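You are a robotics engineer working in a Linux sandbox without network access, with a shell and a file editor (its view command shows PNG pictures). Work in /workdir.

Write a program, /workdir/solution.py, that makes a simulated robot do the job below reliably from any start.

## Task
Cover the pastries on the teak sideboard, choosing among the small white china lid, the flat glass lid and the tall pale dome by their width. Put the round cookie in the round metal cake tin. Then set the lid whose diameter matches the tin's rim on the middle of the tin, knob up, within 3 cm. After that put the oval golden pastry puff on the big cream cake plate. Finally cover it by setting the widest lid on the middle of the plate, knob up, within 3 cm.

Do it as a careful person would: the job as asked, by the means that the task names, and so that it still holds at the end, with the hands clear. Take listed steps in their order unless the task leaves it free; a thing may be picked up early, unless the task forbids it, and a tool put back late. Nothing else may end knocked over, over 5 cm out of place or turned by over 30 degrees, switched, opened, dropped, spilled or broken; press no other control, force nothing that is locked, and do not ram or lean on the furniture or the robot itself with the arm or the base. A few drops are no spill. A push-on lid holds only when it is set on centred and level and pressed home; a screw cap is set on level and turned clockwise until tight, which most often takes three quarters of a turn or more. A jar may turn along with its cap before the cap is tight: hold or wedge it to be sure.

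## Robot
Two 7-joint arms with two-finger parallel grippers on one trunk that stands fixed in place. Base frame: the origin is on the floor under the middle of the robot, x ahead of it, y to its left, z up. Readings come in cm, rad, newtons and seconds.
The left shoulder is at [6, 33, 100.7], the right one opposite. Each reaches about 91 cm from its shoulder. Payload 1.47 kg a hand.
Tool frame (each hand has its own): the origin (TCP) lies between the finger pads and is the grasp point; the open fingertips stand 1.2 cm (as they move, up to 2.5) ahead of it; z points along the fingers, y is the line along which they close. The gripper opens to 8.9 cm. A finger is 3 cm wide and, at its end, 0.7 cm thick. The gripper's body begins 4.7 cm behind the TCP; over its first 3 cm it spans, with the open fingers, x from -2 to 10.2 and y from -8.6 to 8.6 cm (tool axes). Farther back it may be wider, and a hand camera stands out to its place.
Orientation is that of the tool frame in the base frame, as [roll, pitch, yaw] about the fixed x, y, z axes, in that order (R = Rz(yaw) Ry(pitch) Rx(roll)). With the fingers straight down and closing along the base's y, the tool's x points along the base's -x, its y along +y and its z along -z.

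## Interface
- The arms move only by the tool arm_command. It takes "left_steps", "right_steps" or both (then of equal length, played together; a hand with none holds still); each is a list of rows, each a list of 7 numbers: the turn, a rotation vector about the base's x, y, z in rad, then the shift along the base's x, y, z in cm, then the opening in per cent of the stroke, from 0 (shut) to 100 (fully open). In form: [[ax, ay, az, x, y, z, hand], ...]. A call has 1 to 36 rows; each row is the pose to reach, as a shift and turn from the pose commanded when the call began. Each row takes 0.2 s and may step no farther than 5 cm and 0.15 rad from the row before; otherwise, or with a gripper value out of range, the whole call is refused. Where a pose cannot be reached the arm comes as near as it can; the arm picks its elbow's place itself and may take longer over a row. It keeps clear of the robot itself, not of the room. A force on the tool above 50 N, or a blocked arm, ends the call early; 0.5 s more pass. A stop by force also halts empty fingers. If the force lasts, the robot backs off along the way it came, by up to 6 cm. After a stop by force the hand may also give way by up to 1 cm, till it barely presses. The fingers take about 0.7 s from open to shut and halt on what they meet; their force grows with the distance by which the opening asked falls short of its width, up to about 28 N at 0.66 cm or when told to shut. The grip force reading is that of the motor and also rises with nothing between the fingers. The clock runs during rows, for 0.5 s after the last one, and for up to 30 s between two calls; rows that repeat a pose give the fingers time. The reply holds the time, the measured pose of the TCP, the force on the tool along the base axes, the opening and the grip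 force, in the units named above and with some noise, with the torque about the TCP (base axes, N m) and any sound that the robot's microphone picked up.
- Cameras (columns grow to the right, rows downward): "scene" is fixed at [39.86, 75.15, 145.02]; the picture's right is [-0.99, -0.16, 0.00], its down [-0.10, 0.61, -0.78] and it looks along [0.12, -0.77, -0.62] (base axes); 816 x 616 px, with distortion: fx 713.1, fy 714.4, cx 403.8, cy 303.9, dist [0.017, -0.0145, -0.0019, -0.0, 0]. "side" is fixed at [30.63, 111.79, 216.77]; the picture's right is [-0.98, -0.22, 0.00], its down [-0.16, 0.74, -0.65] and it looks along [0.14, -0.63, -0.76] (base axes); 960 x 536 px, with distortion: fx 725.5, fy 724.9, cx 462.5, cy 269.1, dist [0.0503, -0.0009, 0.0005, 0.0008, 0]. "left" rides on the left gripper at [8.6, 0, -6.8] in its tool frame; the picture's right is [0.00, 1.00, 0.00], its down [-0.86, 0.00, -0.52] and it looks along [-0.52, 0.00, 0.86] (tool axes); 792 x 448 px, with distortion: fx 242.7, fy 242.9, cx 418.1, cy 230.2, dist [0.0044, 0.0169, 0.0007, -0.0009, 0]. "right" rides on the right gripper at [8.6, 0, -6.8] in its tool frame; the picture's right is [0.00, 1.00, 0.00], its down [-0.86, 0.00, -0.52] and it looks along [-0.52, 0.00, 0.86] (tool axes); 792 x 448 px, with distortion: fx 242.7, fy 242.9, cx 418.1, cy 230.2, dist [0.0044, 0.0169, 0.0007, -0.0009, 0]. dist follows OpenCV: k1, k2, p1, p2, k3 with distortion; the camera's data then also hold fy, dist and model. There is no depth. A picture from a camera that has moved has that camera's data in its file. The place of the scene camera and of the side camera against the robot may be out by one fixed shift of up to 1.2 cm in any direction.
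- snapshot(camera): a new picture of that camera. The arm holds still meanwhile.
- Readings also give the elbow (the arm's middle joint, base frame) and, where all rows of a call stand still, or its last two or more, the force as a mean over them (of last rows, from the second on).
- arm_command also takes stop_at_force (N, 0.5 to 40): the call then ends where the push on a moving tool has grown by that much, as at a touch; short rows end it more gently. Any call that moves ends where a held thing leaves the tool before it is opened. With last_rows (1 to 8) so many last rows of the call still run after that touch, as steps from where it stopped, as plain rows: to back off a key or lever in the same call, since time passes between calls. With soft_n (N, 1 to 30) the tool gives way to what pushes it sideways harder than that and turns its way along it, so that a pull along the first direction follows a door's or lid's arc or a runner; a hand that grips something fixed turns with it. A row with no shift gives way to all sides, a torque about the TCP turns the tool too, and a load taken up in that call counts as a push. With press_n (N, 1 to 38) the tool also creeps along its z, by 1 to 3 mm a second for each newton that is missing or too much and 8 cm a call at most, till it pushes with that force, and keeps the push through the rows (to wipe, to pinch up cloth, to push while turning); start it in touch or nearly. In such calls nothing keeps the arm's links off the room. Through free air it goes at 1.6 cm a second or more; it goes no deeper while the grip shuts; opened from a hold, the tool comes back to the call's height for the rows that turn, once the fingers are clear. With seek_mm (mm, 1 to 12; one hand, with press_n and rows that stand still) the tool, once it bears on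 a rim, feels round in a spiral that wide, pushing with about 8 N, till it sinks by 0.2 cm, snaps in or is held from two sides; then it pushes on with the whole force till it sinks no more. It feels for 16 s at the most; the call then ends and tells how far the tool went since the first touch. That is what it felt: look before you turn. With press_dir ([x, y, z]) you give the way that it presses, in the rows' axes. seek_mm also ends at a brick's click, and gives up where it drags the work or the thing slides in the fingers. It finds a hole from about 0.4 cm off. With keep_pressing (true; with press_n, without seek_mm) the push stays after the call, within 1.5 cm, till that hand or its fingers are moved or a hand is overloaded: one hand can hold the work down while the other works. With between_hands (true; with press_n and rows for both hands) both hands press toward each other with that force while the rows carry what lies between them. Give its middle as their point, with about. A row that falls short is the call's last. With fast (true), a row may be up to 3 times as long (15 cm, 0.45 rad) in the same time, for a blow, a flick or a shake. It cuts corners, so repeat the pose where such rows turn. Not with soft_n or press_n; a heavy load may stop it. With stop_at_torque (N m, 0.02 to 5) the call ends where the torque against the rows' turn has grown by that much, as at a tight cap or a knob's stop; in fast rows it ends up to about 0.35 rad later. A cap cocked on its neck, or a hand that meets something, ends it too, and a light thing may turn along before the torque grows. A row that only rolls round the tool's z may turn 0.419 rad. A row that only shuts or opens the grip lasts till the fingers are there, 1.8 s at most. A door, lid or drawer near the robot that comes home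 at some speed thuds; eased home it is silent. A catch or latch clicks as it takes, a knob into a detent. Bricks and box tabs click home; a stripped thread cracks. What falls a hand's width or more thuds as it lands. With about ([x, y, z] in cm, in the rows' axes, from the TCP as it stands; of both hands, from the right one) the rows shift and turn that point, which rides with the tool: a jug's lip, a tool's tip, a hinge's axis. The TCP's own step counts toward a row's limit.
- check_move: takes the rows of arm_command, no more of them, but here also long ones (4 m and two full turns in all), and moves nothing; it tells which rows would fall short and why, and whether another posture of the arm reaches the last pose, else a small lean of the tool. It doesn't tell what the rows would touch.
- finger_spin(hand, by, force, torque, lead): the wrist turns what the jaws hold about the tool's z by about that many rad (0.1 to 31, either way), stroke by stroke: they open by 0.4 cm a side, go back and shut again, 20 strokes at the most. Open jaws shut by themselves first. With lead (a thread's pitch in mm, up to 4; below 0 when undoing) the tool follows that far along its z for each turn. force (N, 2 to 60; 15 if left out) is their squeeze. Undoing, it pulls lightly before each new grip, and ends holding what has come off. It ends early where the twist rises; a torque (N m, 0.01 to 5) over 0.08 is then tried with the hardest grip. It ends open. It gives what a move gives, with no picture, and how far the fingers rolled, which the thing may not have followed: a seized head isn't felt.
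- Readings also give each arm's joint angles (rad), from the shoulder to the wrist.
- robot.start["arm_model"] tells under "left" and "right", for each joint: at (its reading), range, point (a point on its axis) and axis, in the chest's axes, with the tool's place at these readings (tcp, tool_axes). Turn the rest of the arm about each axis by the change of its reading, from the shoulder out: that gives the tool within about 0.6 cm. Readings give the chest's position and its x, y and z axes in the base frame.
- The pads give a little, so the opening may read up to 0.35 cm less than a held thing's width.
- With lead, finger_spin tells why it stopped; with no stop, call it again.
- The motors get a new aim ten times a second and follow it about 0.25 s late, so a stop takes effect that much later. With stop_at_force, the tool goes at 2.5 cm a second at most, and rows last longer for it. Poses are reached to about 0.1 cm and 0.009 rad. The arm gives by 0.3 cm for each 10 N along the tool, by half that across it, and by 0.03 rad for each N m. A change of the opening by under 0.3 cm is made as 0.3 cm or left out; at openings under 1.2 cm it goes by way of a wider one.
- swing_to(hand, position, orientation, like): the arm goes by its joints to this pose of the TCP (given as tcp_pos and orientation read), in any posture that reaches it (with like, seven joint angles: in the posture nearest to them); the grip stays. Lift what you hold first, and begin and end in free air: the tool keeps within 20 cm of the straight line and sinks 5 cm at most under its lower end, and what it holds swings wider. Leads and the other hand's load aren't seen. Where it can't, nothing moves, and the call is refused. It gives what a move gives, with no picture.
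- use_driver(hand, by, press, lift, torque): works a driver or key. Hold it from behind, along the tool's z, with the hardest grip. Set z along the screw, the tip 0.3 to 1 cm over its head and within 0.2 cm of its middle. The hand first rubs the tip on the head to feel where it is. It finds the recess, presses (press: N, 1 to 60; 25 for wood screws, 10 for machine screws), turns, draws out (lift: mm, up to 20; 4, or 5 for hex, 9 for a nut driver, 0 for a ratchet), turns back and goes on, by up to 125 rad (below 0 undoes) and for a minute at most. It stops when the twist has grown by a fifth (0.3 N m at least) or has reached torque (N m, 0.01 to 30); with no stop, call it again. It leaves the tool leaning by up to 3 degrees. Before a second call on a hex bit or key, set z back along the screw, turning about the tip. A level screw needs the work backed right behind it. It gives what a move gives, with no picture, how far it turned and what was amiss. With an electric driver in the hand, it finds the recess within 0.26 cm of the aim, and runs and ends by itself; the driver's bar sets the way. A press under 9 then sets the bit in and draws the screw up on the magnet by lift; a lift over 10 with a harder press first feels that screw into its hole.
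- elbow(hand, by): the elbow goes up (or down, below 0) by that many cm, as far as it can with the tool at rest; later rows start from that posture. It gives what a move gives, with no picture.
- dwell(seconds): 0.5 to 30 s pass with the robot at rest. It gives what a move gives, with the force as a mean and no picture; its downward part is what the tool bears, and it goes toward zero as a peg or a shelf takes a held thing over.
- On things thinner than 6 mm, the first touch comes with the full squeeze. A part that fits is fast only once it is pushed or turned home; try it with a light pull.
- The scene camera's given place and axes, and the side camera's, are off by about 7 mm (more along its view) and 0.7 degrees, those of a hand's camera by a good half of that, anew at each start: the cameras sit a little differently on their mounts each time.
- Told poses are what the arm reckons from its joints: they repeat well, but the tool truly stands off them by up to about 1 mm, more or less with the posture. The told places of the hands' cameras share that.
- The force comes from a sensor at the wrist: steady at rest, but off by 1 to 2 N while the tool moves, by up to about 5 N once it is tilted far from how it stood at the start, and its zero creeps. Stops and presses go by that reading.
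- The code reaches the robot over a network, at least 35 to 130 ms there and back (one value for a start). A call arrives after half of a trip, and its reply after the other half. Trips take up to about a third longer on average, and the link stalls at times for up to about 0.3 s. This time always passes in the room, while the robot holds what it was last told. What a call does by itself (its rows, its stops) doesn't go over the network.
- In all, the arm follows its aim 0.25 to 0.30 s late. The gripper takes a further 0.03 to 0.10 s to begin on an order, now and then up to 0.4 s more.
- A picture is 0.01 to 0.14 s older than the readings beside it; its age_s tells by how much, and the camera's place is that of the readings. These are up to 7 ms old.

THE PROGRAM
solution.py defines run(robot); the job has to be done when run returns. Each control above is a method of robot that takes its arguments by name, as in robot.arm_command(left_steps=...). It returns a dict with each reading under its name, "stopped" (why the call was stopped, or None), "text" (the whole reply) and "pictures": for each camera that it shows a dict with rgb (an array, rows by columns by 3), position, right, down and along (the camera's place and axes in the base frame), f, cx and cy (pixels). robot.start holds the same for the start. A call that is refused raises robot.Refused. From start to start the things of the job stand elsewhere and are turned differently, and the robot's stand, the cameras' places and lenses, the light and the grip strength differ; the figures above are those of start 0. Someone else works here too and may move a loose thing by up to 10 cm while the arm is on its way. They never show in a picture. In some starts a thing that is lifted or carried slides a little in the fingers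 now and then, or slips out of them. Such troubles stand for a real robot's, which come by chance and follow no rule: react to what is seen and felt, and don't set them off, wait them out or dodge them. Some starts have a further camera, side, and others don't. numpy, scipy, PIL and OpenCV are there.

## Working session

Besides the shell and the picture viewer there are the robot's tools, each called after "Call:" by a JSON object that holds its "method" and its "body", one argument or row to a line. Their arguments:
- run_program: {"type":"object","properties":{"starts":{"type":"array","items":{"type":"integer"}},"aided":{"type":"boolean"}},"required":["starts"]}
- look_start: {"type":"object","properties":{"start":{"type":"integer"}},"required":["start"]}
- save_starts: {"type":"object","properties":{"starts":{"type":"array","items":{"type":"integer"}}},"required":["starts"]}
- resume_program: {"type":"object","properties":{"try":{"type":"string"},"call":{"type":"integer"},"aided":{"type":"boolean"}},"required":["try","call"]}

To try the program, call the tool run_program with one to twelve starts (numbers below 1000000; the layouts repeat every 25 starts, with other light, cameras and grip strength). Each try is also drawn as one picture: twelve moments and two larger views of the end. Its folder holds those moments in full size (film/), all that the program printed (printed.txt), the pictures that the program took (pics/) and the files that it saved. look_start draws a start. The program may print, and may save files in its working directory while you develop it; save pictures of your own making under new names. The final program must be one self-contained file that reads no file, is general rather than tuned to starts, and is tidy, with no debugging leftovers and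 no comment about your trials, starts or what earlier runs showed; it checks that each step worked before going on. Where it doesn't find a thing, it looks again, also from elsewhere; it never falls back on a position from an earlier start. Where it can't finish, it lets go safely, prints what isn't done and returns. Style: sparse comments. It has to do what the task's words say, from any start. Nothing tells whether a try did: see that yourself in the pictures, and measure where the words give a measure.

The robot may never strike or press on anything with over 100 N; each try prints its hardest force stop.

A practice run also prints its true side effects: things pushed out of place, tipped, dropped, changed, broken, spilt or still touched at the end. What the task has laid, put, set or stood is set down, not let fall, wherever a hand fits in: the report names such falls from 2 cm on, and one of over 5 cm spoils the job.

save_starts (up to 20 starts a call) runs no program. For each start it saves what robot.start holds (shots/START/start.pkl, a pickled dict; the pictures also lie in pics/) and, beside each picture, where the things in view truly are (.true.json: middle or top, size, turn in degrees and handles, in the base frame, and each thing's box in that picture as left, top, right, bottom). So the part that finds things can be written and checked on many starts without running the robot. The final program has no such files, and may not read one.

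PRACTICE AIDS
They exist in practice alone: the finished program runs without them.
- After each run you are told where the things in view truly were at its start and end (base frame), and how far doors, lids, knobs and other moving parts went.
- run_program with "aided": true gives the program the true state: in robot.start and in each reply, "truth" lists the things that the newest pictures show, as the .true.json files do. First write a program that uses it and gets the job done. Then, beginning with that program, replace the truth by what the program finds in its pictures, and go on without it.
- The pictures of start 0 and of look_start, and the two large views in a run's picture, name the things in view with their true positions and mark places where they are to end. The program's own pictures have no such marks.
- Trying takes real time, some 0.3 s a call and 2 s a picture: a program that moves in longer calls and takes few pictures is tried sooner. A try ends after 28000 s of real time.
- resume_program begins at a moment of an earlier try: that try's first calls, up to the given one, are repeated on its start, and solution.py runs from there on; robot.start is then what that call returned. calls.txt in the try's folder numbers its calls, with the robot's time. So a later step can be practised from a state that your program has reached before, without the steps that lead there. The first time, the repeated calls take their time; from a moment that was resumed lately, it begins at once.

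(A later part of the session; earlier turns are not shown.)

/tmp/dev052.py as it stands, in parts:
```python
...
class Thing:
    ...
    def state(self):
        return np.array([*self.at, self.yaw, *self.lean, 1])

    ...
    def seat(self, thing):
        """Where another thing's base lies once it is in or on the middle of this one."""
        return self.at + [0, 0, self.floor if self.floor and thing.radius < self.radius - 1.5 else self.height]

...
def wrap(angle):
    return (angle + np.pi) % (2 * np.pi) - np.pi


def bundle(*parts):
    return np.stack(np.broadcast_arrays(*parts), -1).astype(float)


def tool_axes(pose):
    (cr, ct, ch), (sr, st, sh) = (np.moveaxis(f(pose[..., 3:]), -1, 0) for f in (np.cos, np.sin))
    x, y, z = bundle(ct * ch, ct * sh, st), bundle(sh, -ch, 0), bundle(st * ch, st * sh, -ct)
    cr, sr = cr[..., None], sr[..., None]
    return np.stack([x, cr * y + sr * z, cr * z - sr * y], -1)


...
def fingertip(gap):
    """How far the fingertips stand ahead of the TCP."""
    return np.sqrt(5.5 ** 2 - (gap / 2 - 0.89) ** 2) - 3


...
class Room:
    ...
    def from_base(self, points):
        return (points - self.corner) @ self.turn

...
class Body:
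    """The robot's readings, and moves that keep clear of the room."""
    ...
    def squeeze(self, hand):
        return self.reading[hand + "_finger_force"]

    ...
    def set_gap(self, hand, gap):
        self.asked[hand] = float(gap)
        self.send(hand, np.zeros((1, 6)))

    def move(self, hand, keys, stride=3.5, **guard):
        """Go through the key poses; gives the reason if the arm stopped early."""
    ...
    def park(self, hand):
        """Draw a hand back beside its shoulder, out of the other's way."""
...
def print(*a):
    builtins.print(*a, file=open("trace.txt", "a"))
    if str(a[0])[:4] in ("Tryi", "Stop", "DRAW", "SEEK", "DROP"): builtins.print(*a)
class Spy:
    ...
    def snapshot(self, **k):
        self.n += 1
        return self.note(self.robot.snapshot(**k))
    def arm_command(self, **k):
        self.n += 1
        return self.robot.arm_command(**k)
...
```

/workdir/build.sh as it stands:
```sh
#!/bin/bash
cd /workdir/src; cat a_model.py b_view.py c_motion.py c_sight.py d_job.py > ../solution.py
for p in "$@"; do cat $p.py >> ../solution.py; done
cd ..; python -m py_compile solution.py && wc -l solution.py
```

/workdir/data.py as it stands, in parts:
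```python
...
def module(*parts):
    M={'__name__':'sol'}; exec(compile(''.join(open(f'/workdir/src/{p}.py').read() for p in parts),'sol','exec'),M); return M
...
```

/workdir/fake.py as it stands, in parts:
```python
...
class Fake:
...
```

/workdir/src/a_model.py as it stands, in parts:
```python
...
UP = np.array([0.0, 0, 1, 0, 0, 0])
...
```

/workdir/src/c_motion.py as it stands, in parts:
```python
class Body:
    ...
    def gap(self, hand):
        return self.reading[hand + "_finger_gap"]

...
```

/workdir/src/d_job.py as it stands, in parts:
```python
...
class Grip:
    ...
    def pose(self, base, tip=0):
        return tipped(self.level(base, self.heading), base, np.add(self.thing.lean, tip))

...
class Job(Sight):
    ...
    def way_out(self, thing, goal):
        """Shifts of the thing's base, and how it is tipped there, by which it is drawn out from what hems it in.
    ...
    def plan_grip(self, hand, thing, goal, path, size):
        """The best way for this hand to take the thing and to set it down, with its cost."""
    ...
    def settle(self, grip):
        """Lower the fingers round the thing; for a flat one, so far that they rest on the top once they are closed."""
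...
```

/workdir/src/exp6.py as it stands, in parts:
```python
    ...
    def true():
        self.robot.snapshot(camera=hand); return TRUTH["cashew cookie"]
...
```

```bash
cd /workdir && ./build.sh >/dev/null; cat > pl.py <<'E'
import sys,io,contextlib,numpy as np,time
from data import module
from fake import Fake
from lib_dev import load
for n in map(int,sys.argv[1:]):
    M=module('a_model','b_view','c_motion','c_sight','d_job'); r=Fake(n,M); j=M['Job'](r); r.job=j; j.room=r.room
    for t in j.things: t.settle(r.true[t.name].state())
    ck,puff,tin,plate,china,gl,dome=j.things
    out=f"{n:2d} hd{np.degrees(r.room.heading):4.0f} ck {r.room.from_base(ck.at)[:2].round(1)} puff {r.room.from_base(puff.at)[:2].round(1)} yaw{np.degrees(M['wrap'](2*(puff.yaw-r.room.heading))/2):4.0f} "
    ck.at=tin.seat(ck); gl.at=tin.seat(gl)
    for h in M['HANDS']: j.park(h)
    goal=plate.seat(puff); path=j.way_out(puff,goal)
    for h in M['HANDS']:
        g,v=j.plan_grip(h,puff,goal,path,200)
        out+=f"| {h[0]}{v:4.0f} hd{np.degrees(g.heading-r.room.heading):5.0f} t{np.degrees(g.tilt):4.0f} r{np.degrees(g.roll):4.0f} s{g.span:.1f} "
    print(out,flush=True)
E
OMP_NUM_THREADS=1 python pl.py $(seq 0 24)
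```

```text
 0 hd   0 ck [ 7.6 17. ] puff [4.8 7.2] yaw  52 | l  18 hd   49 t -14 r  -7 s3.8 | r  63 hd  -61 t  38 r  -2 s6.4 
 1 hd   0 ck [10.9 13.7] puff [ 4.3 10.6] yaw -87 | l  10 hd  -88 t  26 r   1 s3.8 | r  58 hd   87 t -26 r  -9 s3.8 
 2 hd   0 ck [ 9.1 16.9] puff [7.4 6.1] yaw  16 | l  40 hd  115 t -22 r  -2 s6.7 | r  60 hd  -66 t  45 r   3 s6.7 
 3 hd   0 ck [ 6.2 17.6] puff [4.2 6. ] yaw  43 | l  20 hd -141 t  22 r   8 s3.8 | r  72 hd  -66 t  39 r   1 s6.6 
 4 hd   0 ck [10.  15.7] puff [11.   7.4] yaw -38 | l  12 hd  -37 t  25 r  -2 s3.8 | r 155 hd  -39 t  46 r  -2 s3.8 
 5 hd   0 ck [ 8.5 15.7] puff [11.7  7.8] yaw  40 | l  32 hd -145 t   6 r   9 s3.8 | r  85 hd  -62 t  41 r   6 s6.8 
 6 hd   0 ck [10.7 15.9] puff [5.1 6.7] yaw -45 | l  14 hd  -43 t  32 r  -2 s3.8 | r  44 hd  -44 t  39 r  -3 s3.8 
 7 hd   0 ck [ 4.7 14.4] puff [6.6 7.4] yaw   6 | l  25 hd -171 t   5 r  10 s3.8 | r  74 hd  -71 t  42 r   2 s6.7 
 8 hd   0 ck [ 6.8 16.8] puff [4.7 5.3] yaw  26 | l  46 hd  117 t -28 r  -3 s6.8 | r  72 hd  -64 t  41 r  -2 s6.8 
 9 hd   0 ck [ 3.5 13.1] puff [12.2 12.9] yaw -71 | l  23 hd  -70 t  21 r   6 s3.8 | r  37 hd  -72 t  30 r   5 s3.8 
10 hd -45 ck [ 5.5 15. ] puff [5.9 5.9] yaw -27 | l 114 hd  -56 t  56 r  -4 s4.9 | r 151 hd -135 t  36 r   2 s6.6 
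11 hd   0 ck [12.4 16.6] puff [9.1 7. ] yaw  24 | l  39 hd  122 t -22 r  -2 s6.7 | r  89 hd  -61 t  52 r   1 s6.8 
12 hd   0 ck [10.4 13.7] puff [ 3.8 10. ] yaw -80 | l   9 hd  -81 t  26 r   1 s3.8 | r  30 hd  -79 t  36 r  -2 s3.8 
13 hd   0 ck [10.1 15.1] puff [6.1 6.4] yaw -72 | l  17 hd  -71 t  36 r  -1 s3.8 | r  50 hd  117 t -37 r   6 s3.8 
14 hd   0 ck [ 4.1 17.1] puff [6.3 7.5] yaw  73 | l  18 hd   72 t -12 r  -5 s3.8 | r  75 hd  118 t -37 r  -3 s5.6 
15 hd   0 ck [11. 16.] puff [5.  8.8] yaw   7 | l  19 hd -173 t  -5 r  10 s3.8 | r  62 hd  -53 t  42 r  -2 s6.2 
16 hd   0 ck [12.  16.9] puff [5.5 7.4] yaw  69 | l  18 hd   69 t -12 r  -3 s3.8 | r  68 hd  -68 t  37 r  -2 s5.4 
17 hd   0 ck [ 5.1 18.3] puff [4.2 7.2] yaw  24 | l  18 hd -158 t  13 r  10 s3.8 | r  58 hd  -66 t  37 r  -2 s6.8 
18 hd   0 ck [ 7.2 17.3] puff [11.1  7.1] yaw  62 | l  27 hd   60 t -11 r -10 s3.8 | r  81 hd  -56 t  46 r   2 s6.3 
19 hd   0 ck [10.2 16.5] puff [8.5 5.7] yaw -90 | l  25 hd  -92 t  39 r   7 s3.8 | r  88 hd  -89 t  52 r  11 s3.9 
20 hd   0 ck [11.3 17.3] puff [6.4 7.2] yaw  44 | l  20 hd   47 t -12 r  -7 s3.8 | r  62 hd  125 t -37 r   8 s6.7 
21 hd   0 ck [12.1 15.6] puff [11.2  5.3] yaw -14 | l  56 hd  -17 t  35 r  -9 s3.9 | r 144 hd  -66 t  48 r   4 s5.7 
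22 hd   0 ck [ 4.6 15.9] puff [12.4  5.7] yaw  79 | l  44 hd   74 t -13 r -14 s3.8 | r 111 hd  -60 t  47 r   5 s5.5 
23 hd   0 ck [ 3.9 14.4] puff [12.9  7.2] yaw  75 | l  59 hd  -32 t  22 r  -5 s6.5 | r 101 hd  -51 t  50 r   4 s6.1 
24 hd   0 ck [10.8 17. ] puff [8.1 8.3] yaw -38 | l  10 hd  -38 t  23 r  -2 s3.8 | r  46 hd  -47 t  39 r  -4 s4.0 
```

```bash
cd /workdir && cat > src/exp7.py <<'E'


def run(robot):
    import builtins
    st = dict(robot.start); st.update(arm_model=ARM_MODEL, pictures={})
    class Rb:
        start = st; arm_command = staticmethod(robot.arm_command)
    b = Body(Rb); hand = HAND
    def truth():
        t = [t for t in robot.snapshot(camera=hand)["truth"] if "puff" in t["name"]][0]
        return np.array(t["centre"]), np.radians(t["yaw"])
    for tilt, h, d, across_ in CONFIGS:
        c, yaw = truth(); here = b.pose(hand); tilt = np.radians(tilt)
        want = yaw + (0 if across_ else np.pi / 2); hd = here[5] + wrap(2 * (want - here[5])) / 2; span = 3.8 if across_ else 6.8
        p = bundle(0, 0, 0, 0, tilt, hd); x, y, z = tool_axes(p).T; s = np.sign(tilt)
        # contact is d from the tip's edge; lowest corner h above the top
        side = (1.25 - h - d * np.cos(tilt)) / abs(np.sin(tilt))
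        p[:3] = np.r_[c[:2], 84.25] - (fingertip(span - 0.3) - d) * z - s * (side - 1.5) * x
        b.set_gap(hand, span + 1.2); b.move(hand, p + 0.5 * UP, stride=0.5); b.move(hand, p, stride=0.3); out = []
        for rep in range(REPS):
            for k, short in enumerate((0.3, 0.45, 0.6)):
                b.set_gap(hand, span - short); r = b.reading
                out.append(f"{b.squeeze(hand):.0f}{'!' if r['stopped'] else ''}{'B' if b.gap(hand) < span - short - 0.02 and b.squeeze(hand) > 9 else ''}")
                b.set_gap(hand, span + 0.6)
            out.append("|"); b.move(hand, p, stride=0.3)
        c2, _ = truth()
        builtins.print(f"tilt {np.degrees(tilt):.0f} h {h} tip {d} side {side:.2f}:", *out, "moved", (c2 - c).round(1))
E
cat > /tmp/cfg.py <<'E'
HAND, REPS = "left", 3
CONFIGS = [(-22, 0.1, 0.88, 0), (-22, 0.2, 0.8, 0), (-22, 0.2, 0.57, 0), (-22, 0.45, 0.43, 0), (-22, 0.1, 0.88, 0), (-22, 0.1, 1.0, 0), (-22, 0.45, 0.6, 0)]
E
./build.sh dev exp7; cat /tmp/cfg.py >> solution.py
```

```text
1301 solution.py
```

Call:
{"method": "resume_program", "body": {
  "try": "053_start4002",
  "call": 67,
  "aided": true
}}

```text
start 4002: the program crashed; ended at 96 s after 2 calls; force stops 0; side effects: none; picture: runs/064_start4002/film.png
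truly, at the start (base frame, cm): cashew cookie middle [59.6, -13.8, 83.4], turned 41.0 degrees; round cake tin middle [64.0, 0.0, 86.0], turned -90.0 degrees; glass pot lid middle [84.0, 1.0, 85.2], turned -90.0 degrees; curry puff middle [57.9, -24.6, 84.3], turned -164.0 degrees; cake plate middle [68.0, 25.0, 83.9], turned -90.0 degrees; cake dome middle [77.7, -19.0, 89.5], turned -90.0 degrees
truly, at the end (base frame, cm): cashew cookie middle [64.0, -0.1, 83.7], turned 40.0 degrees; round cake tin middle [64.0, 0.0, 86.0], turned -90.0 degrees; glass pot lid middle [64.0, -0.1, 91.2], turned -90.0 degrees; curry puff middle [57.9, -24.6, 84.3], turned -164.0 degrees; cake plate middle [68.0, 25.0, 83.9], turned -90.0 degrees; cake dome middle [77.7, -19.0, 89.5], turned -90.0 degrees; big black oven door middle [53.0, -57.4, 103.1], turned to 0.0 degrees (shut 0.0, open 88.0); thai tea box middle [73.9, -24.2, 52.1], turned -86.0 degrees; thai tea box middle [74.1, -10.3, 52.1], turned -85.0 degrees; teak sideboard eighth door middle [52.0, -12.1, 45.7], turned to 0.0 degrees (shut 0.0, open 100.0); pink towel middle [61.4, -61.0, 117.3], its own corners [[50.9, -28.8, 103.7], [52.0, -95.9, 104.9], [82.2, -93.3, 113.3], [82.1, -29.3, 113.0]], 69% lying open
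truly, parts that move: big black oven door turns from 0 (shut) to 88 (open) degrees: 0 at the start, 0 to 0 on the way, 0 at the end; teak sideboard eighth door turns from 0 (shut) to 100 (open) degrees: 0 at the start, 0 to 0 on the way, 0 at the end
Traceback (most recent call last):
  File "solution.py", line 1293, in run
    b.set_gap(hand, span + 1.2); b.move(hand, p + 0.5 * UP, stride=0.5); b.move(hand, p, stride=0.3); out = []
    ~~~~~~~~~^^^^^^^^^^^^^^^^^^
  File "solution.py", line 487, in set_gap
    self.send(hand, np.zeros((1, 6)))
    ~~~~~~~~~^^^^^^^^^^^^^^^^^^^^^^^^
  File "solution.py", line 1241, in <lambda>
    setattr(cls, name, lambda self, *a, **k: f(old, self, *a, **k))
                                             ~^^^^^^^^^^^^^^^^^^^^
  File "solution.py", line 1246, in _
    print(f"#{self.robot.n} {r['time']:.1f} {hand[0]} n{len(rows)} {p[:3]} {np.degrees(p[3:]).round()} F{r[hand + '_force']} gap {r[hand + '_finger_gap']} {r[hand + '_finger_force']}N {(stopped or '')[8:110]} {r.get('heard') or ''}")
              ^^^^^^^^^^^^
AttributeError: type object 'Rb' has no attribute 'n'
```

```bash
cd /workdir && sed -i 's/start = st; arm_command/n = 0; start = st; arm_command/' src/exp7.py && ./build.sh dev exp7; cat /tmp/cfg.py >> solution.py
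```

```text
1301 solution.py
```

Call:
{"method": "resume_program", "body": {
  "try": "053_start4002",
  "call": 67,
  "aided": true
}}

```text
start 4002: the program ran to its end; ended at 271 s after 182 calls; force stops 0; side effects: none; picture: runs/065_start4002/film.png
truly, at the start (base frame, cm): cashew cookie middle [59.6, -13.8, 83.4], turned 41.0 degrees; round cake tin middle [64.0, 0.0, 86.0], turned -90.0 degrees; glass pot lid middle [84.0, 1.0, 85.2], turned -90.0 degrees; curry puff middle [57.9, -24.6, 84.3], turned -164.0 degrees; cake plate middle [68.0, 25.0, 83.9], turned -90.0 degrees; cake dome middle [77.7, -19.0, 89.5], turned -90.0 degrees
truly, at the end (base frame, cm): cashew cookie middle [64.0, -0.1, 83.7], turned 40.0 degrees; round cake tin middle [64.0, 0.0, 86.0], turned -90.0 degrees; glass pot lid middle [64.0, -0.1, 91.2], turned -90.0 degrees; curry puff middle [58.2, -25.1, 84.3], turned -164.0 degrees; cake plate middle [68.0, 25.0, 83.9], turned -90.0 degrees; cake dome middle [77.7, -19.0, 89.5], turned -90.0 degrees; big black oven door middle [53.0, -57.4, 103.1], turned to 0.0 degrees (shut 0.0, open 88.0); thai tea box middle [73.9, -24.2, 52.1], turned -86.0 degrees; thai tea box middle [74.1, -10.3, 52.1], turned -85.0 degrees; teak sideboard eighth door middle [52.0, -12.1, 45.7], turned to 0.0 degrees (shut 0.0, open 100.0); pink towel middle [61.4, -61.0, 117.3], its own corners [[50.9, -28.8, 103.7], [52.0, -95.9, 104.9], [82.2, -93.3, 113.3], [82.1, -29.3, 113.0]], 69% lying open
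truly, parts that move: big black oven door turns from 0 (shut) to 88 (open) degrees: 0 at the start, 0 to 0 on the way, 0 at the end; teak sideboard eighth door turns from 0 (shut) to 100 (open) degrees: 0 at the start, 0 to 0 on the way, 0 at the end
tilt -22 h 0.1 tip 0.88 side 0.89: 4 13! 7 | 2 0! 5! | 0 2 3 | moved [ 0.  -0.2  0. ]
tilt -22 h 0.2 tip 0.8 side 0.82: 0 2 4! | 0 1 3 | 0 18B 0! | moved [ 0.1 -0.2  0. ]
tilt -22 h 0.2 tip 0.57 side 1.39: 0 1 2 | 0 1 2 | 0 1 2 | moved [0. 0. 0.]
tilt -22 h 0.45 tip 0.43 side 1.07: 0 0 1! | 0 1 3 | 0 0 3 | moved [0. 0. 0.]
tilt -22 h 0.1 tip 0.88 side 0.89: 0 1 2 | 0 0 2 | 0 1 2 | moved [0.1 0.  0. ]
tilt -22 h 0.1 tip 1.0 side 0.59: 0 0 3 | 0 0 2 | 0 1 2 | moved [0. 0. 0.]
tilt -22 h 0.45 tip 0.6 side 0.65: 0 1 3 | 0 1 4 | 0 1 2 | moved [ 0.1 -0.1  0. ]
```

```bash
cd /workdir && cat > solution.py <<'E'
import numpy as np
def run(robot):
    def show(r): return f"{r['time'] - t0:.2f}:{r['left_finger_gap']}/{r['left_finger_force']}{'!' if r.get('stopped') else ''}"
    t0 = 0
    for gap in (3.55, 3.35, 3.35):
        t0 = robot.arm_command(left_steps=[[0, 0, 0, 0, 0, 0, 95]])["time"]
        out = [show(robot.arm_command(left_steps=[[0, 0, 0, 0, 0, 0.03, gap / 8.88 * 100]]))]
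        for k in range(9): out.append(show(robot.snapshot(camera="left")))
        print(gap, *out)
    out = []
    for k in range(12):
        for gap in (3.55, 3.35):
            t0 = robot.arm_command(left_steps=[[0, 0, 0, 0, 0, 0, (gap + 1) / 8.88 * 100]])["time"]
            out.append(show(robot.arm_command(left_steps=[[0, 0, 0, 0, 0, 0, gap / 8.88 * 100]])))
    print(*out)
E
```

```text
(no output)
```

Call:
{"method": "resume_program", "body": {
  "try": "056_start4002",
  "call": 96
}}

```text
start 4002: the program crashed; ended at 133 s after 3 calls; force stops 0; side effects: curry puff is still touched; picture: runs/066_start4002/film.png
truly, at the start (base frame, cm): cashew cookie middle [59.6, -13.8, 83.4], turned 41.0 degrees; round cake tin middle [64.0, 0.0, 86.0], turned -90.0 degrees; glass pot lid middle [84.0, 1.0, 85.2], turned -90.0 degrees; curry puff middle [57.9, -24.6, 84.3], turned -164.0 degrees; cake plate middle [68.0, 25.0, 83.9], turned -90.0 degrees; cake dome middle [77.7, -19.0, 89.5], turned -90.0 degrees
truly, at the end (base frame, cm): cashew cookie middle [64.0, -0.1, 83.7], turned 40.0 degrees; round cake tin middle [64.0, 0.0, 86.0], turned -90.0 degrees; glass pot lid middle [64.0, -0.1, 91.2], turned -90.0 degrees; curry puff middle [57.4, -17.4, 84.3], turned -156.0 degrees; cake plate middle [68.0, 25.0, 83.9], turned -90.0 degrees; cake dome middle [77.7, -19.0, 89.5], turned -90.0 degrees; big black oven door middle [53.0, -57.4, 103.1], turned to 0.0 degrees (shut 0.0, open 88.0); thai tea box middle [73.9, -24.2, 52.1], turned -86.0 degrees; thai tea box middle [74.1, -10.3, 52.1], turned -85.0 degrees; teak sideboard eighth door middle [52.0, -12.1, 45.7], turned to 0.0 degrees (shut 0.0, open 100.0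); pink towel middle [61.4, -61.0, 117.3], its own corners [[50.9, -28.8, 103.7], [52.0, -95.9, 104.9], [82.2, -93.3, 113.3], [82.1, -29.3, 113.0]], 69% lying open; thai tea box middle [73.8, 3.0, 52.1], turned -95.0 degrees
truly, parts that move: big black oven door turns from 0 (shut) to 88 (open) degrees: 0 at the start, 0 to 0 on the way, 0 at the end; back blind slat turns from -2 (shut) to 70 (open) degrees: 0 at the start, 0 to 0 on the way, 0 at the end; back blind slat turns from -2 (shut) to 70 (open) degrees: 0 at the start, 0 to 0 on the way, 0 at the end; teak sideboard eighth door turns from 0 (shut) to 100 (open) degrees: 0 at the start, 0 to 0 on the way, 0 at the end
Traceback (most recent call last):
  File "solution.py", line 8, in run
    for k in range(9): out.append(show(robot.snapshot(camera="left")))
                                  ~~~~^^^^^^^^^^^^^^^^^^^^^^^^^^^^^^^
  File "solution.py", line 3, in show
    def show(r): return f"{r['time'] - t0:.2f}:{r['left_finger_gap']}/{r['left_finger_force']}{'!' if r.get('stopped') else ''}"
                           ~^^^^^^^^
KeyError: 'time'
```

```bash
cd /workdir && cat > solution.py <<'E'
import numpy as np
def run(robot):
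    def show(r): return f"{r['time'] - t0:.2f}:{r['left_finger_gap']}/{r['left_finger_force']}{'!' if r.get('stopped') else ''}"
    s = 1
    for rep in range(2):
      for first in (8.0, 7.2, 6.6, 6.0, 5.5, 5.0, 4.5):
        gap = 3.4; s = -s
        t0 = robot.arm_command(left_steps=[[0, 0, 0, 0, 0, 0, first / 8.88 * 100]])["time"]
        print(first, show(robot.arm_command(left_steps=[[0, 0, 0, 0.06 * s, 0, 0, gap / 8.88 * 100]])), show(robot.dwell(seconds=0.5)), end=" | ")
      print()
    out = []
    for k in range(10):
        for gap in (3.55, 3.35):
            t0 = robot.arm_command(left_steps=[[0, 0, 0, 0, 0, 0, (gap + 1) / 8.88 * 100]])["time"]
            out.append(show(robot.arm_command(left_steps=[[0, 0, 0, 0, 0, 0, gap / 8.88 * 100]])))
    print(*out)
E
```

```text
(no output)
```

Call:
{"method": "resume_program", "body": {
  "try": "056_start4002",
  "call": 96
}}

```text
start 4002: the program ran to its end; ended at 220 s after 82 calls; force stops 0; side effects: curry puff broken; curry puff is still touched; picture: runs/067_start4002/film.png
truly, at the start (base frame, cm): cashew cookie middle [59.6, -13.8, 83.4], turned 41.0 degrees; round cake tin middle [64.0, 0.0, 86.0], turned -90.0 degrees; glass pot lid middle [84.0, 1.0, 85.2], turned -90.0 degrees; curry puff middle [57.9, -24.6, 84.3], turned -164.0 degrees; cake plate middle [68.0, 25.0, 83.9], turned -90.0 degrees; cake dome middle [77.7, -19.0, 89.5], turned -90.0 degrees
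truly, at the end (base frame, cm): cashew cookie middle [64.0, -0.1, 83.7], turned 40.0 degrees; round cake tin middle [64.0, 0.0, 86.0], turned -90.0 degrees; glass pot lid middle [64.0, -0.1, 91.2], turned -90.0 degrees; curry puff middle [57.4, -17.3, 84.3], turned -155.0 degrees; cake plate middle [68.0, 25.0, 83.9], turned -90.0 degrees; cake dome middle [77.7, -19.0, 89.5], turned -90.0 degrees; big black oven door middle [53.0, -57.4, 103.1], turned to 0.0 degrees (shut 0.0, open 88.0); thai tea box middle [73.9, -24.2, 52.1], turned -86.0 degrees; thai tea box middle [74.1, -10.3, 52.1], turned -85.0 degrees; teak sideboard eighth door middle [52.0, -12.1, 45.7], turned to 0.0 degrees (shut 0.0, open 100.0); pink towel middle [61.4, -61.0, 117.3], its own corners [[50.9, -28.8, 103.7], [52.0, -95.9, 104.9], [82.2, -93.3, 113.3], [82.1, -29.3, 113.0]], 69% lying open; thai tea box middle [73.8, 3.0, 52.1], turned -95.0 degrees
truly, parts that move: big black oven door turns from 0 (shut) to 88 (open) degrees: 0 at the start, 0 to 0 on the way, 0 at the end; teak sideboard eighth door turns from 0 (shut) to 100 (open) degrees: 0 at the start, 0 to 0 on the way, 0 at the end
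8.0 1.40:3.56/6.7 2.40:3.56/7.0 | 7.2 1.80:3.6/6.1 2.90:3.6/5.9 | 6.6 1.00:3.56/6.4 2.10:3.56/6.0 | 6.0 1.00:3.56/6.5 2.00:3.56/7.0 | 5.5 2.10:3.56/4.8! 3.20:3.56/3.1 | 5.0 1.10:3.51/4.0 2.10:3.51/4.2 | 4.5 1.10:3.56/3.5 2.10:3.56/3.3 | 
8.0 1.20:3.56/3.3 2.40:3.56/3.4 | 7.2 1.40:3.51/4.9 2.40:3.51/4.4 | 6.6 1.20:3.56/3.7 2.30:3.56/3.8 | 6.0 1.00:3.51/3.7 2.00:3.51/4.0 | 5.5 1.40:3.56/3.6 2.40:3.56/3.5 | 5.0 1.00:3.51/4.3 2.10:3.51/4.7 | 4.5 1.00:3.56/3.4 2.00:3.56/3.4 | 
1.60:3.56/0.6! 1.00:3.49/2.8 1.00:3.56/0.7 1.20:3.23/22.2 1.00:3.56/0.0 1.50:3.4/1.2! 1.00:3.56/0.0 1.00:3.44/0.9 1.00:3.51/0.1 1.00:3.4/1.7 1.00:3.56/0.1 1.00:3.4/1.4 0.90:3.6/0.1 1.00:3.4/1.6 1.00:3.56/0.0 1.00:3.4/0.8 1.00:3.6/0.1 1.00:3.4/1.7 1.00:3.56/0.1 1.20:3.4/0.9
```

```bash
cd /workdir && ./build.sh >/dev/null; grep -l "RES [ABCE] " runs/*/printed.txt | tr '\n' ' '; for f in $(grep -l "RES [ABCE] " runs/*/printed.txt | tail -3); do echo; echo $f; grep RES $f | sed 's/RES //' | tr '\n' ';' | cut -c1-1500; done; grep -h "heard\|crack\|crunch" runs/*/printed.txt runs/*/trace.txt | cut -c1-200 | sort | uniq -c | sort -rn | head
```

```text
      1 RES heard crash
      1     print(f"#{self.robot.n} {r['time']:.1f} {hand[0]} n{len(rows)} {p[:3]} {np.degrees(p[3:]).round()} F{r[hand + '_force']} gap {r[hand + '_finger_gap']} {r[hand + '_finger_force']}N {(stopped or '')
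```

```bash
cd /workdir && f=$(grep -l "RES heard" runs/*/printed.txt); echo $f; grep RES $f | tr '\n' ';' | cut -c1-800; echo; for f in $(grep -l "^RES" runs/*/printed.txt); do echo "$f $(grep -c ^RES $f)"; done; grep -h -B3 -A1 "crash" runs/*/trace.txt | cut -c1-150 | head -40
```

```text
runs/031_start35/printed.txt 9
runs/031_start410/printed.txt 9
runs/032_start35/printed.txt 8
runs/032_start410/printed.txt 8
136.4 l n1 [ 49.45 -11.27  85.21] [   0.    0. -176.] F[-0.1, 0.0, 0.1] gap 6.36 0.0N 
137.8 l n3 [ 49.44 -11.33  85.28] [   0.    0. -176.] F[0.0, -0.5, 0.9] gap 4.96 0.0N 
139.5 l n3 [ 49.43 -11.28  85.31] [  -0.    1. -176.] F[-0.2, 1.0, 2.1] gap 4.84 0.0N in row 3 (left hand): the held thing left the tool; the commande
RES heard crash
RES broke in E
--
#19 37.2 l n11 [59.12  1.29 92.94] [ 0.  1. 34.] F[0.2, -0.2, -0.2] gap 4.99 8.3N  
   FIT tin v2 #21 0.62 (was 0.61) [58.91  1.31 83.  ] yaw 0 lean [0. 0.] moved 0.2 err 0.1 tilt 0 cpu 0.1
#22 40.9 l n12 [59.11  1.33 87.28] [ 0.  1. 34.] F[0.3, -0.5, 0.3] gap 4.99 9.2N  
#23 43.2 l n9 [59.15  1.3  85.73] [-0.  1. 34.] F[1.0, -0.1, 2.1] gap 4.08 0.0N in row 8 (left hand): the force on the tool changed by as much as was 
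#24 44.0 l n1 [59.11  1.3  85.61] [-0.  1. 34.] F[0.3, -0.1, 0.0] gap 5.88 0.2N  
```

```bash
cd /workdir && for f in $(grep -l "RES [ABCE] " runs/*/trace.txt runs/*/*.txt | sort -u); do echo; echo $f; grep "^RES" $f | sed 's/RES //; s/ F[-0-9.]*$//' | tr '\n' ';' | cut -c1-1300; done
```

```text
runs/010_start22/trace.txt
B 5.39/0.2 4.99/0.1(1.5) 4.99/4.9;C 4.99/6.2;A 4.99/4.4;B 5.31/0.0 4.99/0.0 4.99/6.9;C 4.99/5.8;A 4.96/4.9;B 5.31/0.1 4.99/0.1(1.5) 4.99/6.8;C 4.99/5.6;A 4.96/4.0;B 5.39/0.0 4.99/0.1(1.5) 4.96/5.1;C 4.81/2.4;A 4.87/3.2;B 5.39/0.0 4.99/0.1 4.87/2.2(1.5);C 4.76/2.0;A 4.87/4.5;B 5.31/0.0 5.05/0.1(1.5) 4.84/4.5;C 4.84/4.7;A 4.84/2.5;B 5.31/0.0 5.05/0.1 4.84/4.8;C 4.84/4.6;A 4.84/4.3;B 5.39/0.1 4.99/0.0(1.5) 4.84/2.2;C 4.84/4.0;A 4.84/2.3;B 5.39/0.0 4.99/0.0 4.84/4.5;C 4.84/2.2;A 4.84/4.3;B 5.39/0.1 4.99/0.1 4.84/2.8;C 4.84/4.2;A 4.84/2.2;B 5.39/0.0 4.99/0.0 4.84/2.3;C 4.84/4.5;A 4.84/2.9;E 4.99/0.2 4.84/0.1 4.84/1.9;E 4.99/0.0 4.84/0.0 4.84/2.7;E 4.99/0.2 4.84/0.3 4.84/2.1;E 4.99/0.3 4.84/0.0 4.84/3.7;preload;B 5.39/0.0 5.08/0.0(1.6) 4.84/3.3(1.8);C 4.84/2.4;A 4.84/2.6;B 5.39/0.1 4.99/0.1(1.5) 4.84/2.2;C 4.84/4.3;A 4.84/2.7;B 5.39/0.1 4.99/0.2(1.5) 4.84/2.2;C 4.84/4.0;A 4.84/3.0;B 5.39/0.1 4.99/0.1(1.5) 4.84/2.1;C 4.84/4.0;A 4.84/2.2;

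runs/010_start29/trace.txt
B 5.41/0.0 4.99/0.0 4.99/8.8;C 4.99/8.6;A 4.99/7.8;B 5.41/0.0 4.99/0.0 4.99/7.3;C 4.99/7.1;A 4.99/7.9;B 5.41/0.0 4.99/0.3 4.99/7.6;C 4.99/8.0;A 4.99/7.9(1.6);B 5.41/0.1 4.99/0.1 4.99/7.2;C 4.99/7.2;A 4.99/7.9;B 5.41/0.0 4.99/0.0 4.99/7.9;C 4.99/7.4;A 4.99/8.0(1.9);B 5.41/0.1 4.99/0.4 4.99/7.5;C 4.99/8.3;A 4.99/8.1;B 5.41/0.1 4.99/0.1 4.99/9.3;C 4.99/7.3;A 4.99/8.2(1.6);B 5.41/0.1 4.99/0.1 4.99/8.9;C 4.99/7.4;A 4.99/7.9(1.5);B 5.41/0.0 4.99/0.1 4.99/7.1;C 4.99/7.3;A 4.99/7.4;B 5.41/0.2 4.99/0.1 4.99/7.4;C 4.99/7.0;A 4.99/7.3;B 5.41/0.1 4.99/0.1 4.99/7.7;C 4.99/7.5;A 4.99/7.8(1.5);E 4.99/0.0 4.99/3.5 4.99/5.2;E 4.99/0.2 4.99/3.1 4.99/7.4;E 4.99/0.0 4.99/4.1 4.99/7.7;E 4.99/0.1 4.99/3.7 4.99/7.7;preload;B 5.41/0.3 5.06/0.3 4.99/7.7(1.5);C 4.99/7.6;A 4.99/8.1(1.6);B 5.41/0.0 4.99/6.4 4.99/8.1;C 4.99/7.4;A 4.99/8.3;B 5.41/0.4 5.06/0.1 4.99/6.4(1.6);C 4.99/7.1;A 4.99/8.2;B 5.41/0.0 5.06/1.2 4.99/8.7(1.5);C 4.99/7.2;A 4.99/8.3(1.7);

runs/010_start44/trace.txt
B 5.40/0.1 5.00/0.1 4.68/2.1!(1.5);C 4.64/0.2;A 4.64/0.2;B 5.36/0.0 5.04/0.1(1.5) 4.64/0.0;C 4.64/0.1;A 4.64/0.0;B 5.33/0.0 5.04/0.1 4.64/0.0(1.5);C 4.72/0.1;A 4.72/0.1;B 5.40/0.0 5.00/0.0(1.5) 4.72/0.0;C 4.68/0.1;A 4.68/0.1;B 5.40/0.1 5.00/0.0 4.68/0.1;C 4.68/0.1;A 4.68/0.1;B 5.36/0.0 4.97/0.1 4.68/0.0;C 4.64/0.0;A 4.64/0.0;B 5.36/0.0 5.04/0.0 4.64/0.0;C 4.64/0.0;A 4.64/0.1;B 5.33/0.3 5.04/0.1 4.64/0.0;C 4.61/0.0;A 4.61/0.0;B 5.40/0.1 5.00/0.0 4.61/0.0;C 4.68/0.0;A 4.68/0.1;B 5.40/0.1 5.00/0.0 4.68/0.1(1.5);C 4.68/0.0;A 4.68/0.1;B 5.36/0.0 4.97/0.0 4.68/0.1(1.5);C 4.68/0.0;A 4.68/0.1;E 4.97/0.1 4.90/0.0 4.64/0.0;E 4.97/0.0 4.82/0.0 4.64/0.1;E 4.97/0.1 4.82/0.1 4.68/0.0;E 4.97/0.2 4.90/0.1 4.68/0.1;preload;B 5.40/0.1 5.00/0.1 4.75/1.7(1.5);C 4.75/2.5;A 4.68/3.7;B 5.40/0.0 5.00/0.1 4.72/0.3;C 4.57/2.2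;A 4.64/0.2;B 5.33/0.1 5.04/0.1 4.64/0.0;C 4.64/0.1;A 4.64/0.1;B 5.36/0.1 5.04/0.0 4.64/0.0(1.6);C 4.64/0.2;A 4.64/0.0;

runs/010_start48/trace.txt
B 5.40/0.1 5.01/0.0 4.96/7.6;C 4.96/8.4;A 4.96/7.9;B 5.35/0.0 5.04/0.1 4.96/8.4;C 4.96/7.8;A 4.96/8.2(1.6);B 5.35/0.1 4.96/0.1 4.96/8.2;C 4.96/7.9;A 4.96/7.9(1.5);B 5.35/0.1 4.96/0.5 4.96/7.1;C 4.96/8.3;A 4.96/7.0(1.5);B 5.35/0.0 5.04/0.2 4.96/7.9;C 4.96/7.7;A 4.96/7.7;B 5.35/0.0 5.04/0.0 4.96/7.7;C 4.96/8.0;A 4.96/7.6(1.5);B 5.35/0.0 5.04/0.0 4.96/7.6;C 4.96/8.2;A 4.96/8.4;B 5.35/0.0 5.04/0.0 4.96/8.5;C 4.96/8.4;A 4.96/7.7;B 5.35/0.1 5.04/0.0 4.96/7.9;C 4.96/8.0;A 4.96/8.0(1.5);B 5.35/0.0 5.04/0.0 4.96/7.8;C 4.96/8.0;A 4.96/7.9(1.5);B 5.35/0.0 5.04/0.0 4.96/7.4;C 4.96/8.2;A 4.96/8.0(1.7);E 4.96/0.1 4.96/1.5 4.96/8.9;E 4.96/0.1 4.96/1.4 4.96/6.9;E 4.96/0.6 4.96/1.5 4.96/7.2;heard crash;broke in E;
```

```bash
cd /workdir && tail -2 runs/067_start4002/calls.txt; cat > solution.py <<'E'
import numpy as np
def run(robot):
    def cmd(gaps, dx=0, **k):
        return robot.arm_command(left_steps=[[0, 0, 0, 0.9 * dx * (i + 1) / len(gaps), 0.43 * dx * (i + 1) / len(gaps), 0, g / 8.88 * 100] for i, g in enumerate(gaps)], **k)
    W = 3.2
    pats = {"runup": (W + 1, [W], 0), "step": (W + .35, [W], 0), "ramp": (W + 1.05, [W + .7, W + .35, W], 0), "moving": (W + 1, [W], 0.4), "far": (W + 2.5, [W], 0)}
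    out = {k: [] for k in pats}; s = 1
    for rep in range(36):
        for name, (first, gaps, dx) in pats.items():
            t0 = cmd([first])["time"]
            if dx: s = -s
            r = cmd(gaps, dx * s); f, dt = r["left_finger_force"], r["time"] - t0
            out[name].append(f"{f:.0f}" + (f"({r['left_finger_gap']},{dt:.1f}s{'!' if r['stopped'] else ''})" if f > 9 or r["stopped"] else ""))
    for k, v in out.items(): print(k, *v)
E
```

```text
177 218.7 s arm_command
178 219.9 s arm_command
```

Call:
{"method": "resume_program", "body": {
  "try": "067_start4002",
  "call": 178
}}

```text
start 4002: the program ran to its end; ended at 624 s after 360 calls; force stops 0; side effects: curry puff broken; curry puff is still touched; picture: runs/068_start4002/film.png
truly, at the start (base frame, cm): cashew cookie middle [59.6, -13.8, 83.4], turned 41.0 degrees; round cake tin middle [64.0, 0.0, 86.0], turned -90.0 degrees; glass pot lid middle [84.0, 1.0, 85.2], turned -90.0 degrees; curry puff middle [57.9, -24.6, 84.3], turned -164.0 degrees; cake plate middle [68.0, 25.0, 83.9], turned -90.0 degrees; cake dome middle [77.7, -19.0, 89.5], turned -90.0 degrees
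truly, at the end (base frame, cm): cashew cookie middle [64.0, -0.1, 83.7], turned 40.0 degrees; round cake tin middle [64.0, 0.0, 86.0], turned -90.0 degrees; glass pot lid middle [64.0, -0.1, 91.2], turned -90.0 degrees; curry puff middle [57.1, -17.4, 84.3], turned -155.0 degrees; cake plate middle [68.0, 25.0, 83.9], turned -90.0 degrees; cake dome middle [77.7, -19.0, 89.5], turned -90.0 degrees; big black oven door middle [53.0, -57.4, 103.1], turned to 0.0 degrees (shut 0.0, open 88.0); thai tea box middle [73.9, -24.2, 52.1], turned -86.0 degrees; thai tea box middle [74.1, -10.3, 52.1], turned -85.0 degrees; teak sideboard eighth door middle [52.0, -12.1, 45.7], turned to 0.0 degrees (shut 0.0, open 100.0); pink towel middle [61.4, -61.0, 117.3], its own corners [[50.9, -28.8, 103.7], [52.0, -95.9, 104.9], [82.2, -93.3, 113.3], [82.1, -29.3, 113.0]], 69% lying open; thai tea box middle [73.8, 3.0, 52.1], turned -95.0 degrees
truly, parts that move: big black oven door turns from 0 (shut) to 88 (open) degrees: 0 at the start, 0 to 0 on the way, 0 at the end; teak sideboard eighth door turns from 0 (shut) to 100 (open) degrees: 0 at the start, 0 to 0 on the way, 0 at the end
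runup 4 4 2 2(3.28,1.6s!) 2 2(3.28,1.5s!) 1 2(3.28,1.5s!) 1(3.28,1.5s!) 1(3.28,1.6s!) 2(3.28,1.5s!) 0(3.49,1.7s!) 1(3.28,1.5s!) 2(3.28,1.6s!) 1(3.28,1.5s!) 2(3.28,1.5s!) 0(3.56,1.5s!) 2 2(3.28,1.5s!) 2 1(3.28,1.5s!) 1(3.28,1.5s!) 1(3.28,1.5s!) 0(4.0,1.7s!) 2 2 2 23(3.08,1.0s) 1(3.28,1.7s!) 23(3.08,1.0s) 2 2(3.28,1.7s!) 2(3.28,1.6s!) 24(3.08,1.0s) 1 2
step 3 4 8 22(3.12,0.8s) 1(3.28,1.6s!) 3 2(3.28,1.5s!) 2 2 1(3.28,1.5s!) 2 2 2(3.28,1.5s!) 1(3.28,1.5s!) 2 2(3.28,1.5s!) 2 21(3.12,0.8s) 20(3.12,0.8s) 17(3.16,0.8s) 1(3.28,1.5s!) 2 20(3.12,0.8s) 1 18(3.16,0.8s) 2(3.28,1.6s!) 2 2 2 2 20(3.04,1.4s) 0(3.4,1.6s!) 18(3.16,0.8s) 1 2 2(3.28,1.6s!)
ramp 4 4 3 1(3.28,1.8s!) 21(3.08,1.2s) 21(3.08,1.2s) 1 1(3.28,1.8s!) 21(3.04,1.2s) 2 1 2 21(3.08,1.2s) 21(3.04,1.2s) 2 1(3.28,1.8s!) 20(3.08,1.2s) 2 2 2 1(3.28,1.8s!) 22(3.08,1.2s) 21(3.04,1.6s) 21(3.04,1.2s) 2 2 2 21(3.04,1.3s) 0 23(3.08,1.2s) 21(3.04,1.2s) 2 2 2 23(3.08,1.3s) 2
moving 5 3 0 2 2 1 22(3.12,0.8s) 22(3.12,0.9s) 2 1(3.28,1.6s!) 22(3.12,0.8s) 2(3.28,1.7s!) 2 19(3.12,0.8s) 19(3.12,0.8s) 2(3.28,1.5s!) 2 22(3.12,0.8s) 1(3.28,1.6s!) 1 1(3.28,1.6s!) 1(3.28,1.7s!) 2 2 0 2 1(3.28,1.7s!) 2 1(3.28,1.6s!) 2 2 1 20(3.04,1.0s) 2 2 1(3.28,1.6s!)
far 4 20(3.08,2.1s!) 2 2(3.28,1.7s!) 2(3.28,1.6s!) 22(3.08,1.1s) 1 2 2 2 2 2 2(3.28,1.7s!) 2 2 2 0 2 21(3.08,1.0s) 1 3 2 22(3.08,1.0s) 1(3.28,1.7s!) 22(3.08,1.0s) 24(3.08,1.0s) 2 2(3.28,1.7s!) 2 21(3.08,1.0s) 23(3.12,1.0s) 2 2 2 1 21(3.04,1.0s)
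```

```bash
cd /workdir; tail -1 runs/068_start4002/calls.txt; cat > solution.py <<'E'
import numpy as np
def run(robot):
    def cmd(g):
        return robot.arm_command(left_steps=[[0, 0, 0, 0, 0, 0, g / 8.88 * 100]])
    out = {k: [] for k in (3.3, 3.2, 3.12, 3.04, 2.96, 2.85)}
    for rep in range(30):
        for g in out:
            t0 = cmd(4.2)["time"]
            r = cmd(g); f = r["left_finger_force"]
            out[g].append(f"{f:.0f}" + ("!" if r["stopped"] else "") + (f"({r['left_finger_gap']})" if f > 14 or rep in (0, 29) else ""))
    for k, v in out.items(): print(k, *v)
E
```

```text
538 623.6 s arm_command
```

Call:
{"method": "resume_program", "body": {
  "try": "068_start4002",
  "call": 538
}}

```text
start 4002: the program ran to its end; ended at 1035 s after 360 calls; force stops 0; side effects: curry puff broken; curry puff is still touched; picture: runs/069_start4002/film.png
truly, at the start (base frame, cm): cashew cookie middle [59.6, -13.8, 83.4], turned 41.0 degrees; round cake tin middle [64.0, 0.0, 86.0], turned -90.0 degrees; glass pot lid middle [84.0, 1.0, 85.2], turned -90.0 degrees; curry puff middle [57.9, -24.6, 84.3], turned -164.0 degrees; cake plate middle [68.0, 25.0, 83.9], turned -90.0 degrees; cake dome middle [77.7, -19.0, 89.5], turned -90.0 degrees
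truly, at the end (base frame, cm): cashew cookie middle [64.0, -0.1, 83.7], turned 40.0 degrees; round cake tin middle [64.0, 0.0, 86.0], turned -90.0 degrees; glass pot lid middle [64.0, -0.1, 91.2], turned -90.0 degrees; curry puff middle [57.2, -17.5, 84.3], turned -155.0 degrees; cake plate middle [68.0, 25.0, 83.9], turned -90.0 degrees; cake dome middle [77.7, -19.0, 89.5], turned -90.0 degrees; big black oven door middle [53.0, -57.4, 103.1], turned to 0.0 degrees (shut 0.0, open 88.0); thai tea box middle [73.9, -24.2, 52.1], turned -86.0 degrees; thai tea box middle [74.1, -10.3, 52.1], turned -85.0 degrees; teak sideboard eighth door middle [52.0, -12.1, 45.7], turned to 0.0 degrees (shut 0.0, open 100.0); pink towel middle [61.4, -61.0, 117.3], its own corners [[50.9, -28.8, 103.7], [52.0, -95.9, 104.9], [82.2, -93.3, 113.3], [82.1, -29.3, 113.0]], 69% lying open; thai tea box middle [73.8, 3.0, 52.1], turned -95.0 degrees
truly, parts that move: big black oven door turns from 0 (shut) to 88 (open) degrees: 0 at the start, 0 to 0 on the way, 0 at the end; teak sideboard eighth door turns from 0 (shut) to 100 (open) degrees: 0 at the start, 0 to 0 on the way, 0 at the end
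3.3 0(3.32) 0 1 0 0 0 0 0 0 0 0 0 0 0 0 0 0 0 0 0 0 0 0 0 0 0 0 0 0 0(3.32)
3.2 1(3.28) 1 1 2 2 0 1 1 0 0 1 0 1 1 0 0 1 0 1 1 0 1 1 1 1 1 1 1 1 1(3.23)
3.12 2!(3.23) 2! 2! 4 5 0! 2! 0! 1! 2! 2! 1! 1! 2 1 2 2 1 2 2 2 1! 2! 0! 1 1! 0! 1 2! 2!(3.21)
3.04 4(3.21) 5 4 5 24(3.08) 5 2! 3 11 3! 2! 4! 3! 4! 5 2! 15(3.04) 2! 10 17(3.04) 3! 7 23(2.95) 4! 23(2.95) 8! 23(2.95) 0 7! 23(2.95)
2.96 7(3.16) 8 6 7 6 6 6 4 6 5 5 4 4 4 1 5 4 4 6 6 5 5 6 4 4 5 4 5 11 6(3.12)
2.85 9(3.12) 9 9 9 8 8 8 8 8 8 9 8 8 6 7 8 7 8 8 8 8 7 8 8 8 8 9 8 10 8(3.08)
```

```bash
cd /workdir && cat > solution.py <<'E'
import numpy as np
def run(robot):
    def cmd(g):
        r = robot.arm_command(left_steps=[[0, 0, 0, 0, 0, 0, g / 8.88 * 100]])
        return f"{r['left_finger_gap']}/{r['left_finger_force']:.0f}" + ("!" if r["stopped"] else "")
    for g, n in ((3.25, 25), (3.15, 15), (3.05, 4), (2.95, 4), (3.25, 3)):
        out = []
        for k in range(n):
            cmd(3.95); out.append(cmd(g))
        print(g, *out)
    cmd(5)
E
```

```text
(no output)
```

Call:
{"method": "resume_program", "body": {
  "try": "056_start4002",
  "call": 96
}}

```text
start 4002: the program ran to its end; ended at 260 s after 103 calls; force stops 0; side effects: none; picture: runs/070_start4002/film.png
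truly, at the start (base frame, cm): cashew cookie middle [59.6, -13.8, 83.4], turned 41.0 degrees; round cake tin middle [64.0, 0.0, 86.0], turned -90.0 degrees; glass pot lid middle [84.0, 1.0, 85.2], turned -90.0 degrees; curry puff middle [57.9, -24.6, 84.3], turned -164.0 degrees; cake plate middle [68.0, 25.0, 83.9], turned -90.0 degrees; cake dome middle [77.7, -19.0, 89.5], turned -90.0 degrees
truly, at the end (base frame, cm): cashew cookie middle [64.0, -0.1, 83.7], turned 40.0 degrees; round cake tin middle [64.0, 0.0, 86.0], turned -90.0 degrees; glass pot lid middle [64.0, -0.1, 91.2], turned -90.0 degrees; curry puff middle [57.4, -17.3, 84.3], turned -155.0 degrees; cake plate middle [68.0, 25.0, 83.9], turned -90.0 degrees; cake dome middle [77.7, -19.0, 89.5], turned -90.0 degrees; big black oven door middle [53.0, -57.4, 103.1], turned to 0.0 degrees (shut 0.0, open 88.0); thai tea box middle [73.9, -24.2, 52.1], turned -86.0 degrees; thai tea box middle [74.1, -10.3, 52.1], turned -85.0 degrees; teak sideboard eighth door middle [52.0, -12.1, 45.7], turned to 0.0 degrees (shut 0.0, open 100.0); pink towel middle [61.4, -61.0, 117.3], its own corners [[50.9, -28.8, 103.7], [52.0, -95.9, 104.9], [82.2, -93.3, 113.3], [82.1, -29.3, 113.0]], 69% lying open; thai tea box middle [73.8, 3.0, 52.1], turned -95.0 degrees
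truly, parts that move: big black oven door turns from 0 (shut) to 88 (open) degrees: 0 at the start, 0 to 0 on the way, 0 at the end; teak sideboard eighth door turns from 0 (shut) to 100 (open) degrees: 0 at the start, 0 to 0 on the way, 0 at the end
3.25 3.56/9 3.51/9 3.51/9 3.51/9 3.51/9 3.51/11 3.51/10 3.51/9 3.51/12 3.51/10 3.51/12 3.51/10 3.51/10 3.51/10 3.51/10 3.51/9 3.51/9 3.51/9 3.51/10 3.51/10 3.51/9 3.51/9 3.51/12 3.51/9 3.51/10
3.15 3.51/12 3.51/13 3.49/12 3.49/11 3.49/10 3.49/10 3.49/10 3.49/10 3.49/9 3.49/9 3.49/10 3.49/10 3.49/10 3.49/9 3.49/9
3.05 3.4/12 3.4/12 3.4/12 3.4/12
2.95 3.36/16 3.36/14 3.32/15 3.32/15
3.25 3.44/4 3.44/7 3.44/7
```

```bash
cd /workdir && cat > solution.py <<'E'
import numpy as np
def run(robot):
    def cmd(g, dz=0):
        r = robot.arm_command(left_steps=[[0, 0, 0, 0, 0, dz, g / 8.88 * 100]])
        return f"{r['left_finger_gap']}/{r['left_finger_force']:.0f}" + ("!" if r["stopped"] else "")
    for g, n in ((6.15, 8), (6.0, 8), (5.9, 8), (5.75, 4)):
        out = []
        for k in range(n):
            cmd(7.0); out.append(cmd(g))
        t = [t for t in robot.snapshot(camera="left")["truth"] if "puff" in t["name"]][0]
        print(g, *out, t["centre"], t["yaw"], t["tilt"])
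    print(cmd(g, 0.6), cmd(g, 0.6), cmd(g, -1.1))
    cmd(7.5)
E
```

```text
(no output)
```

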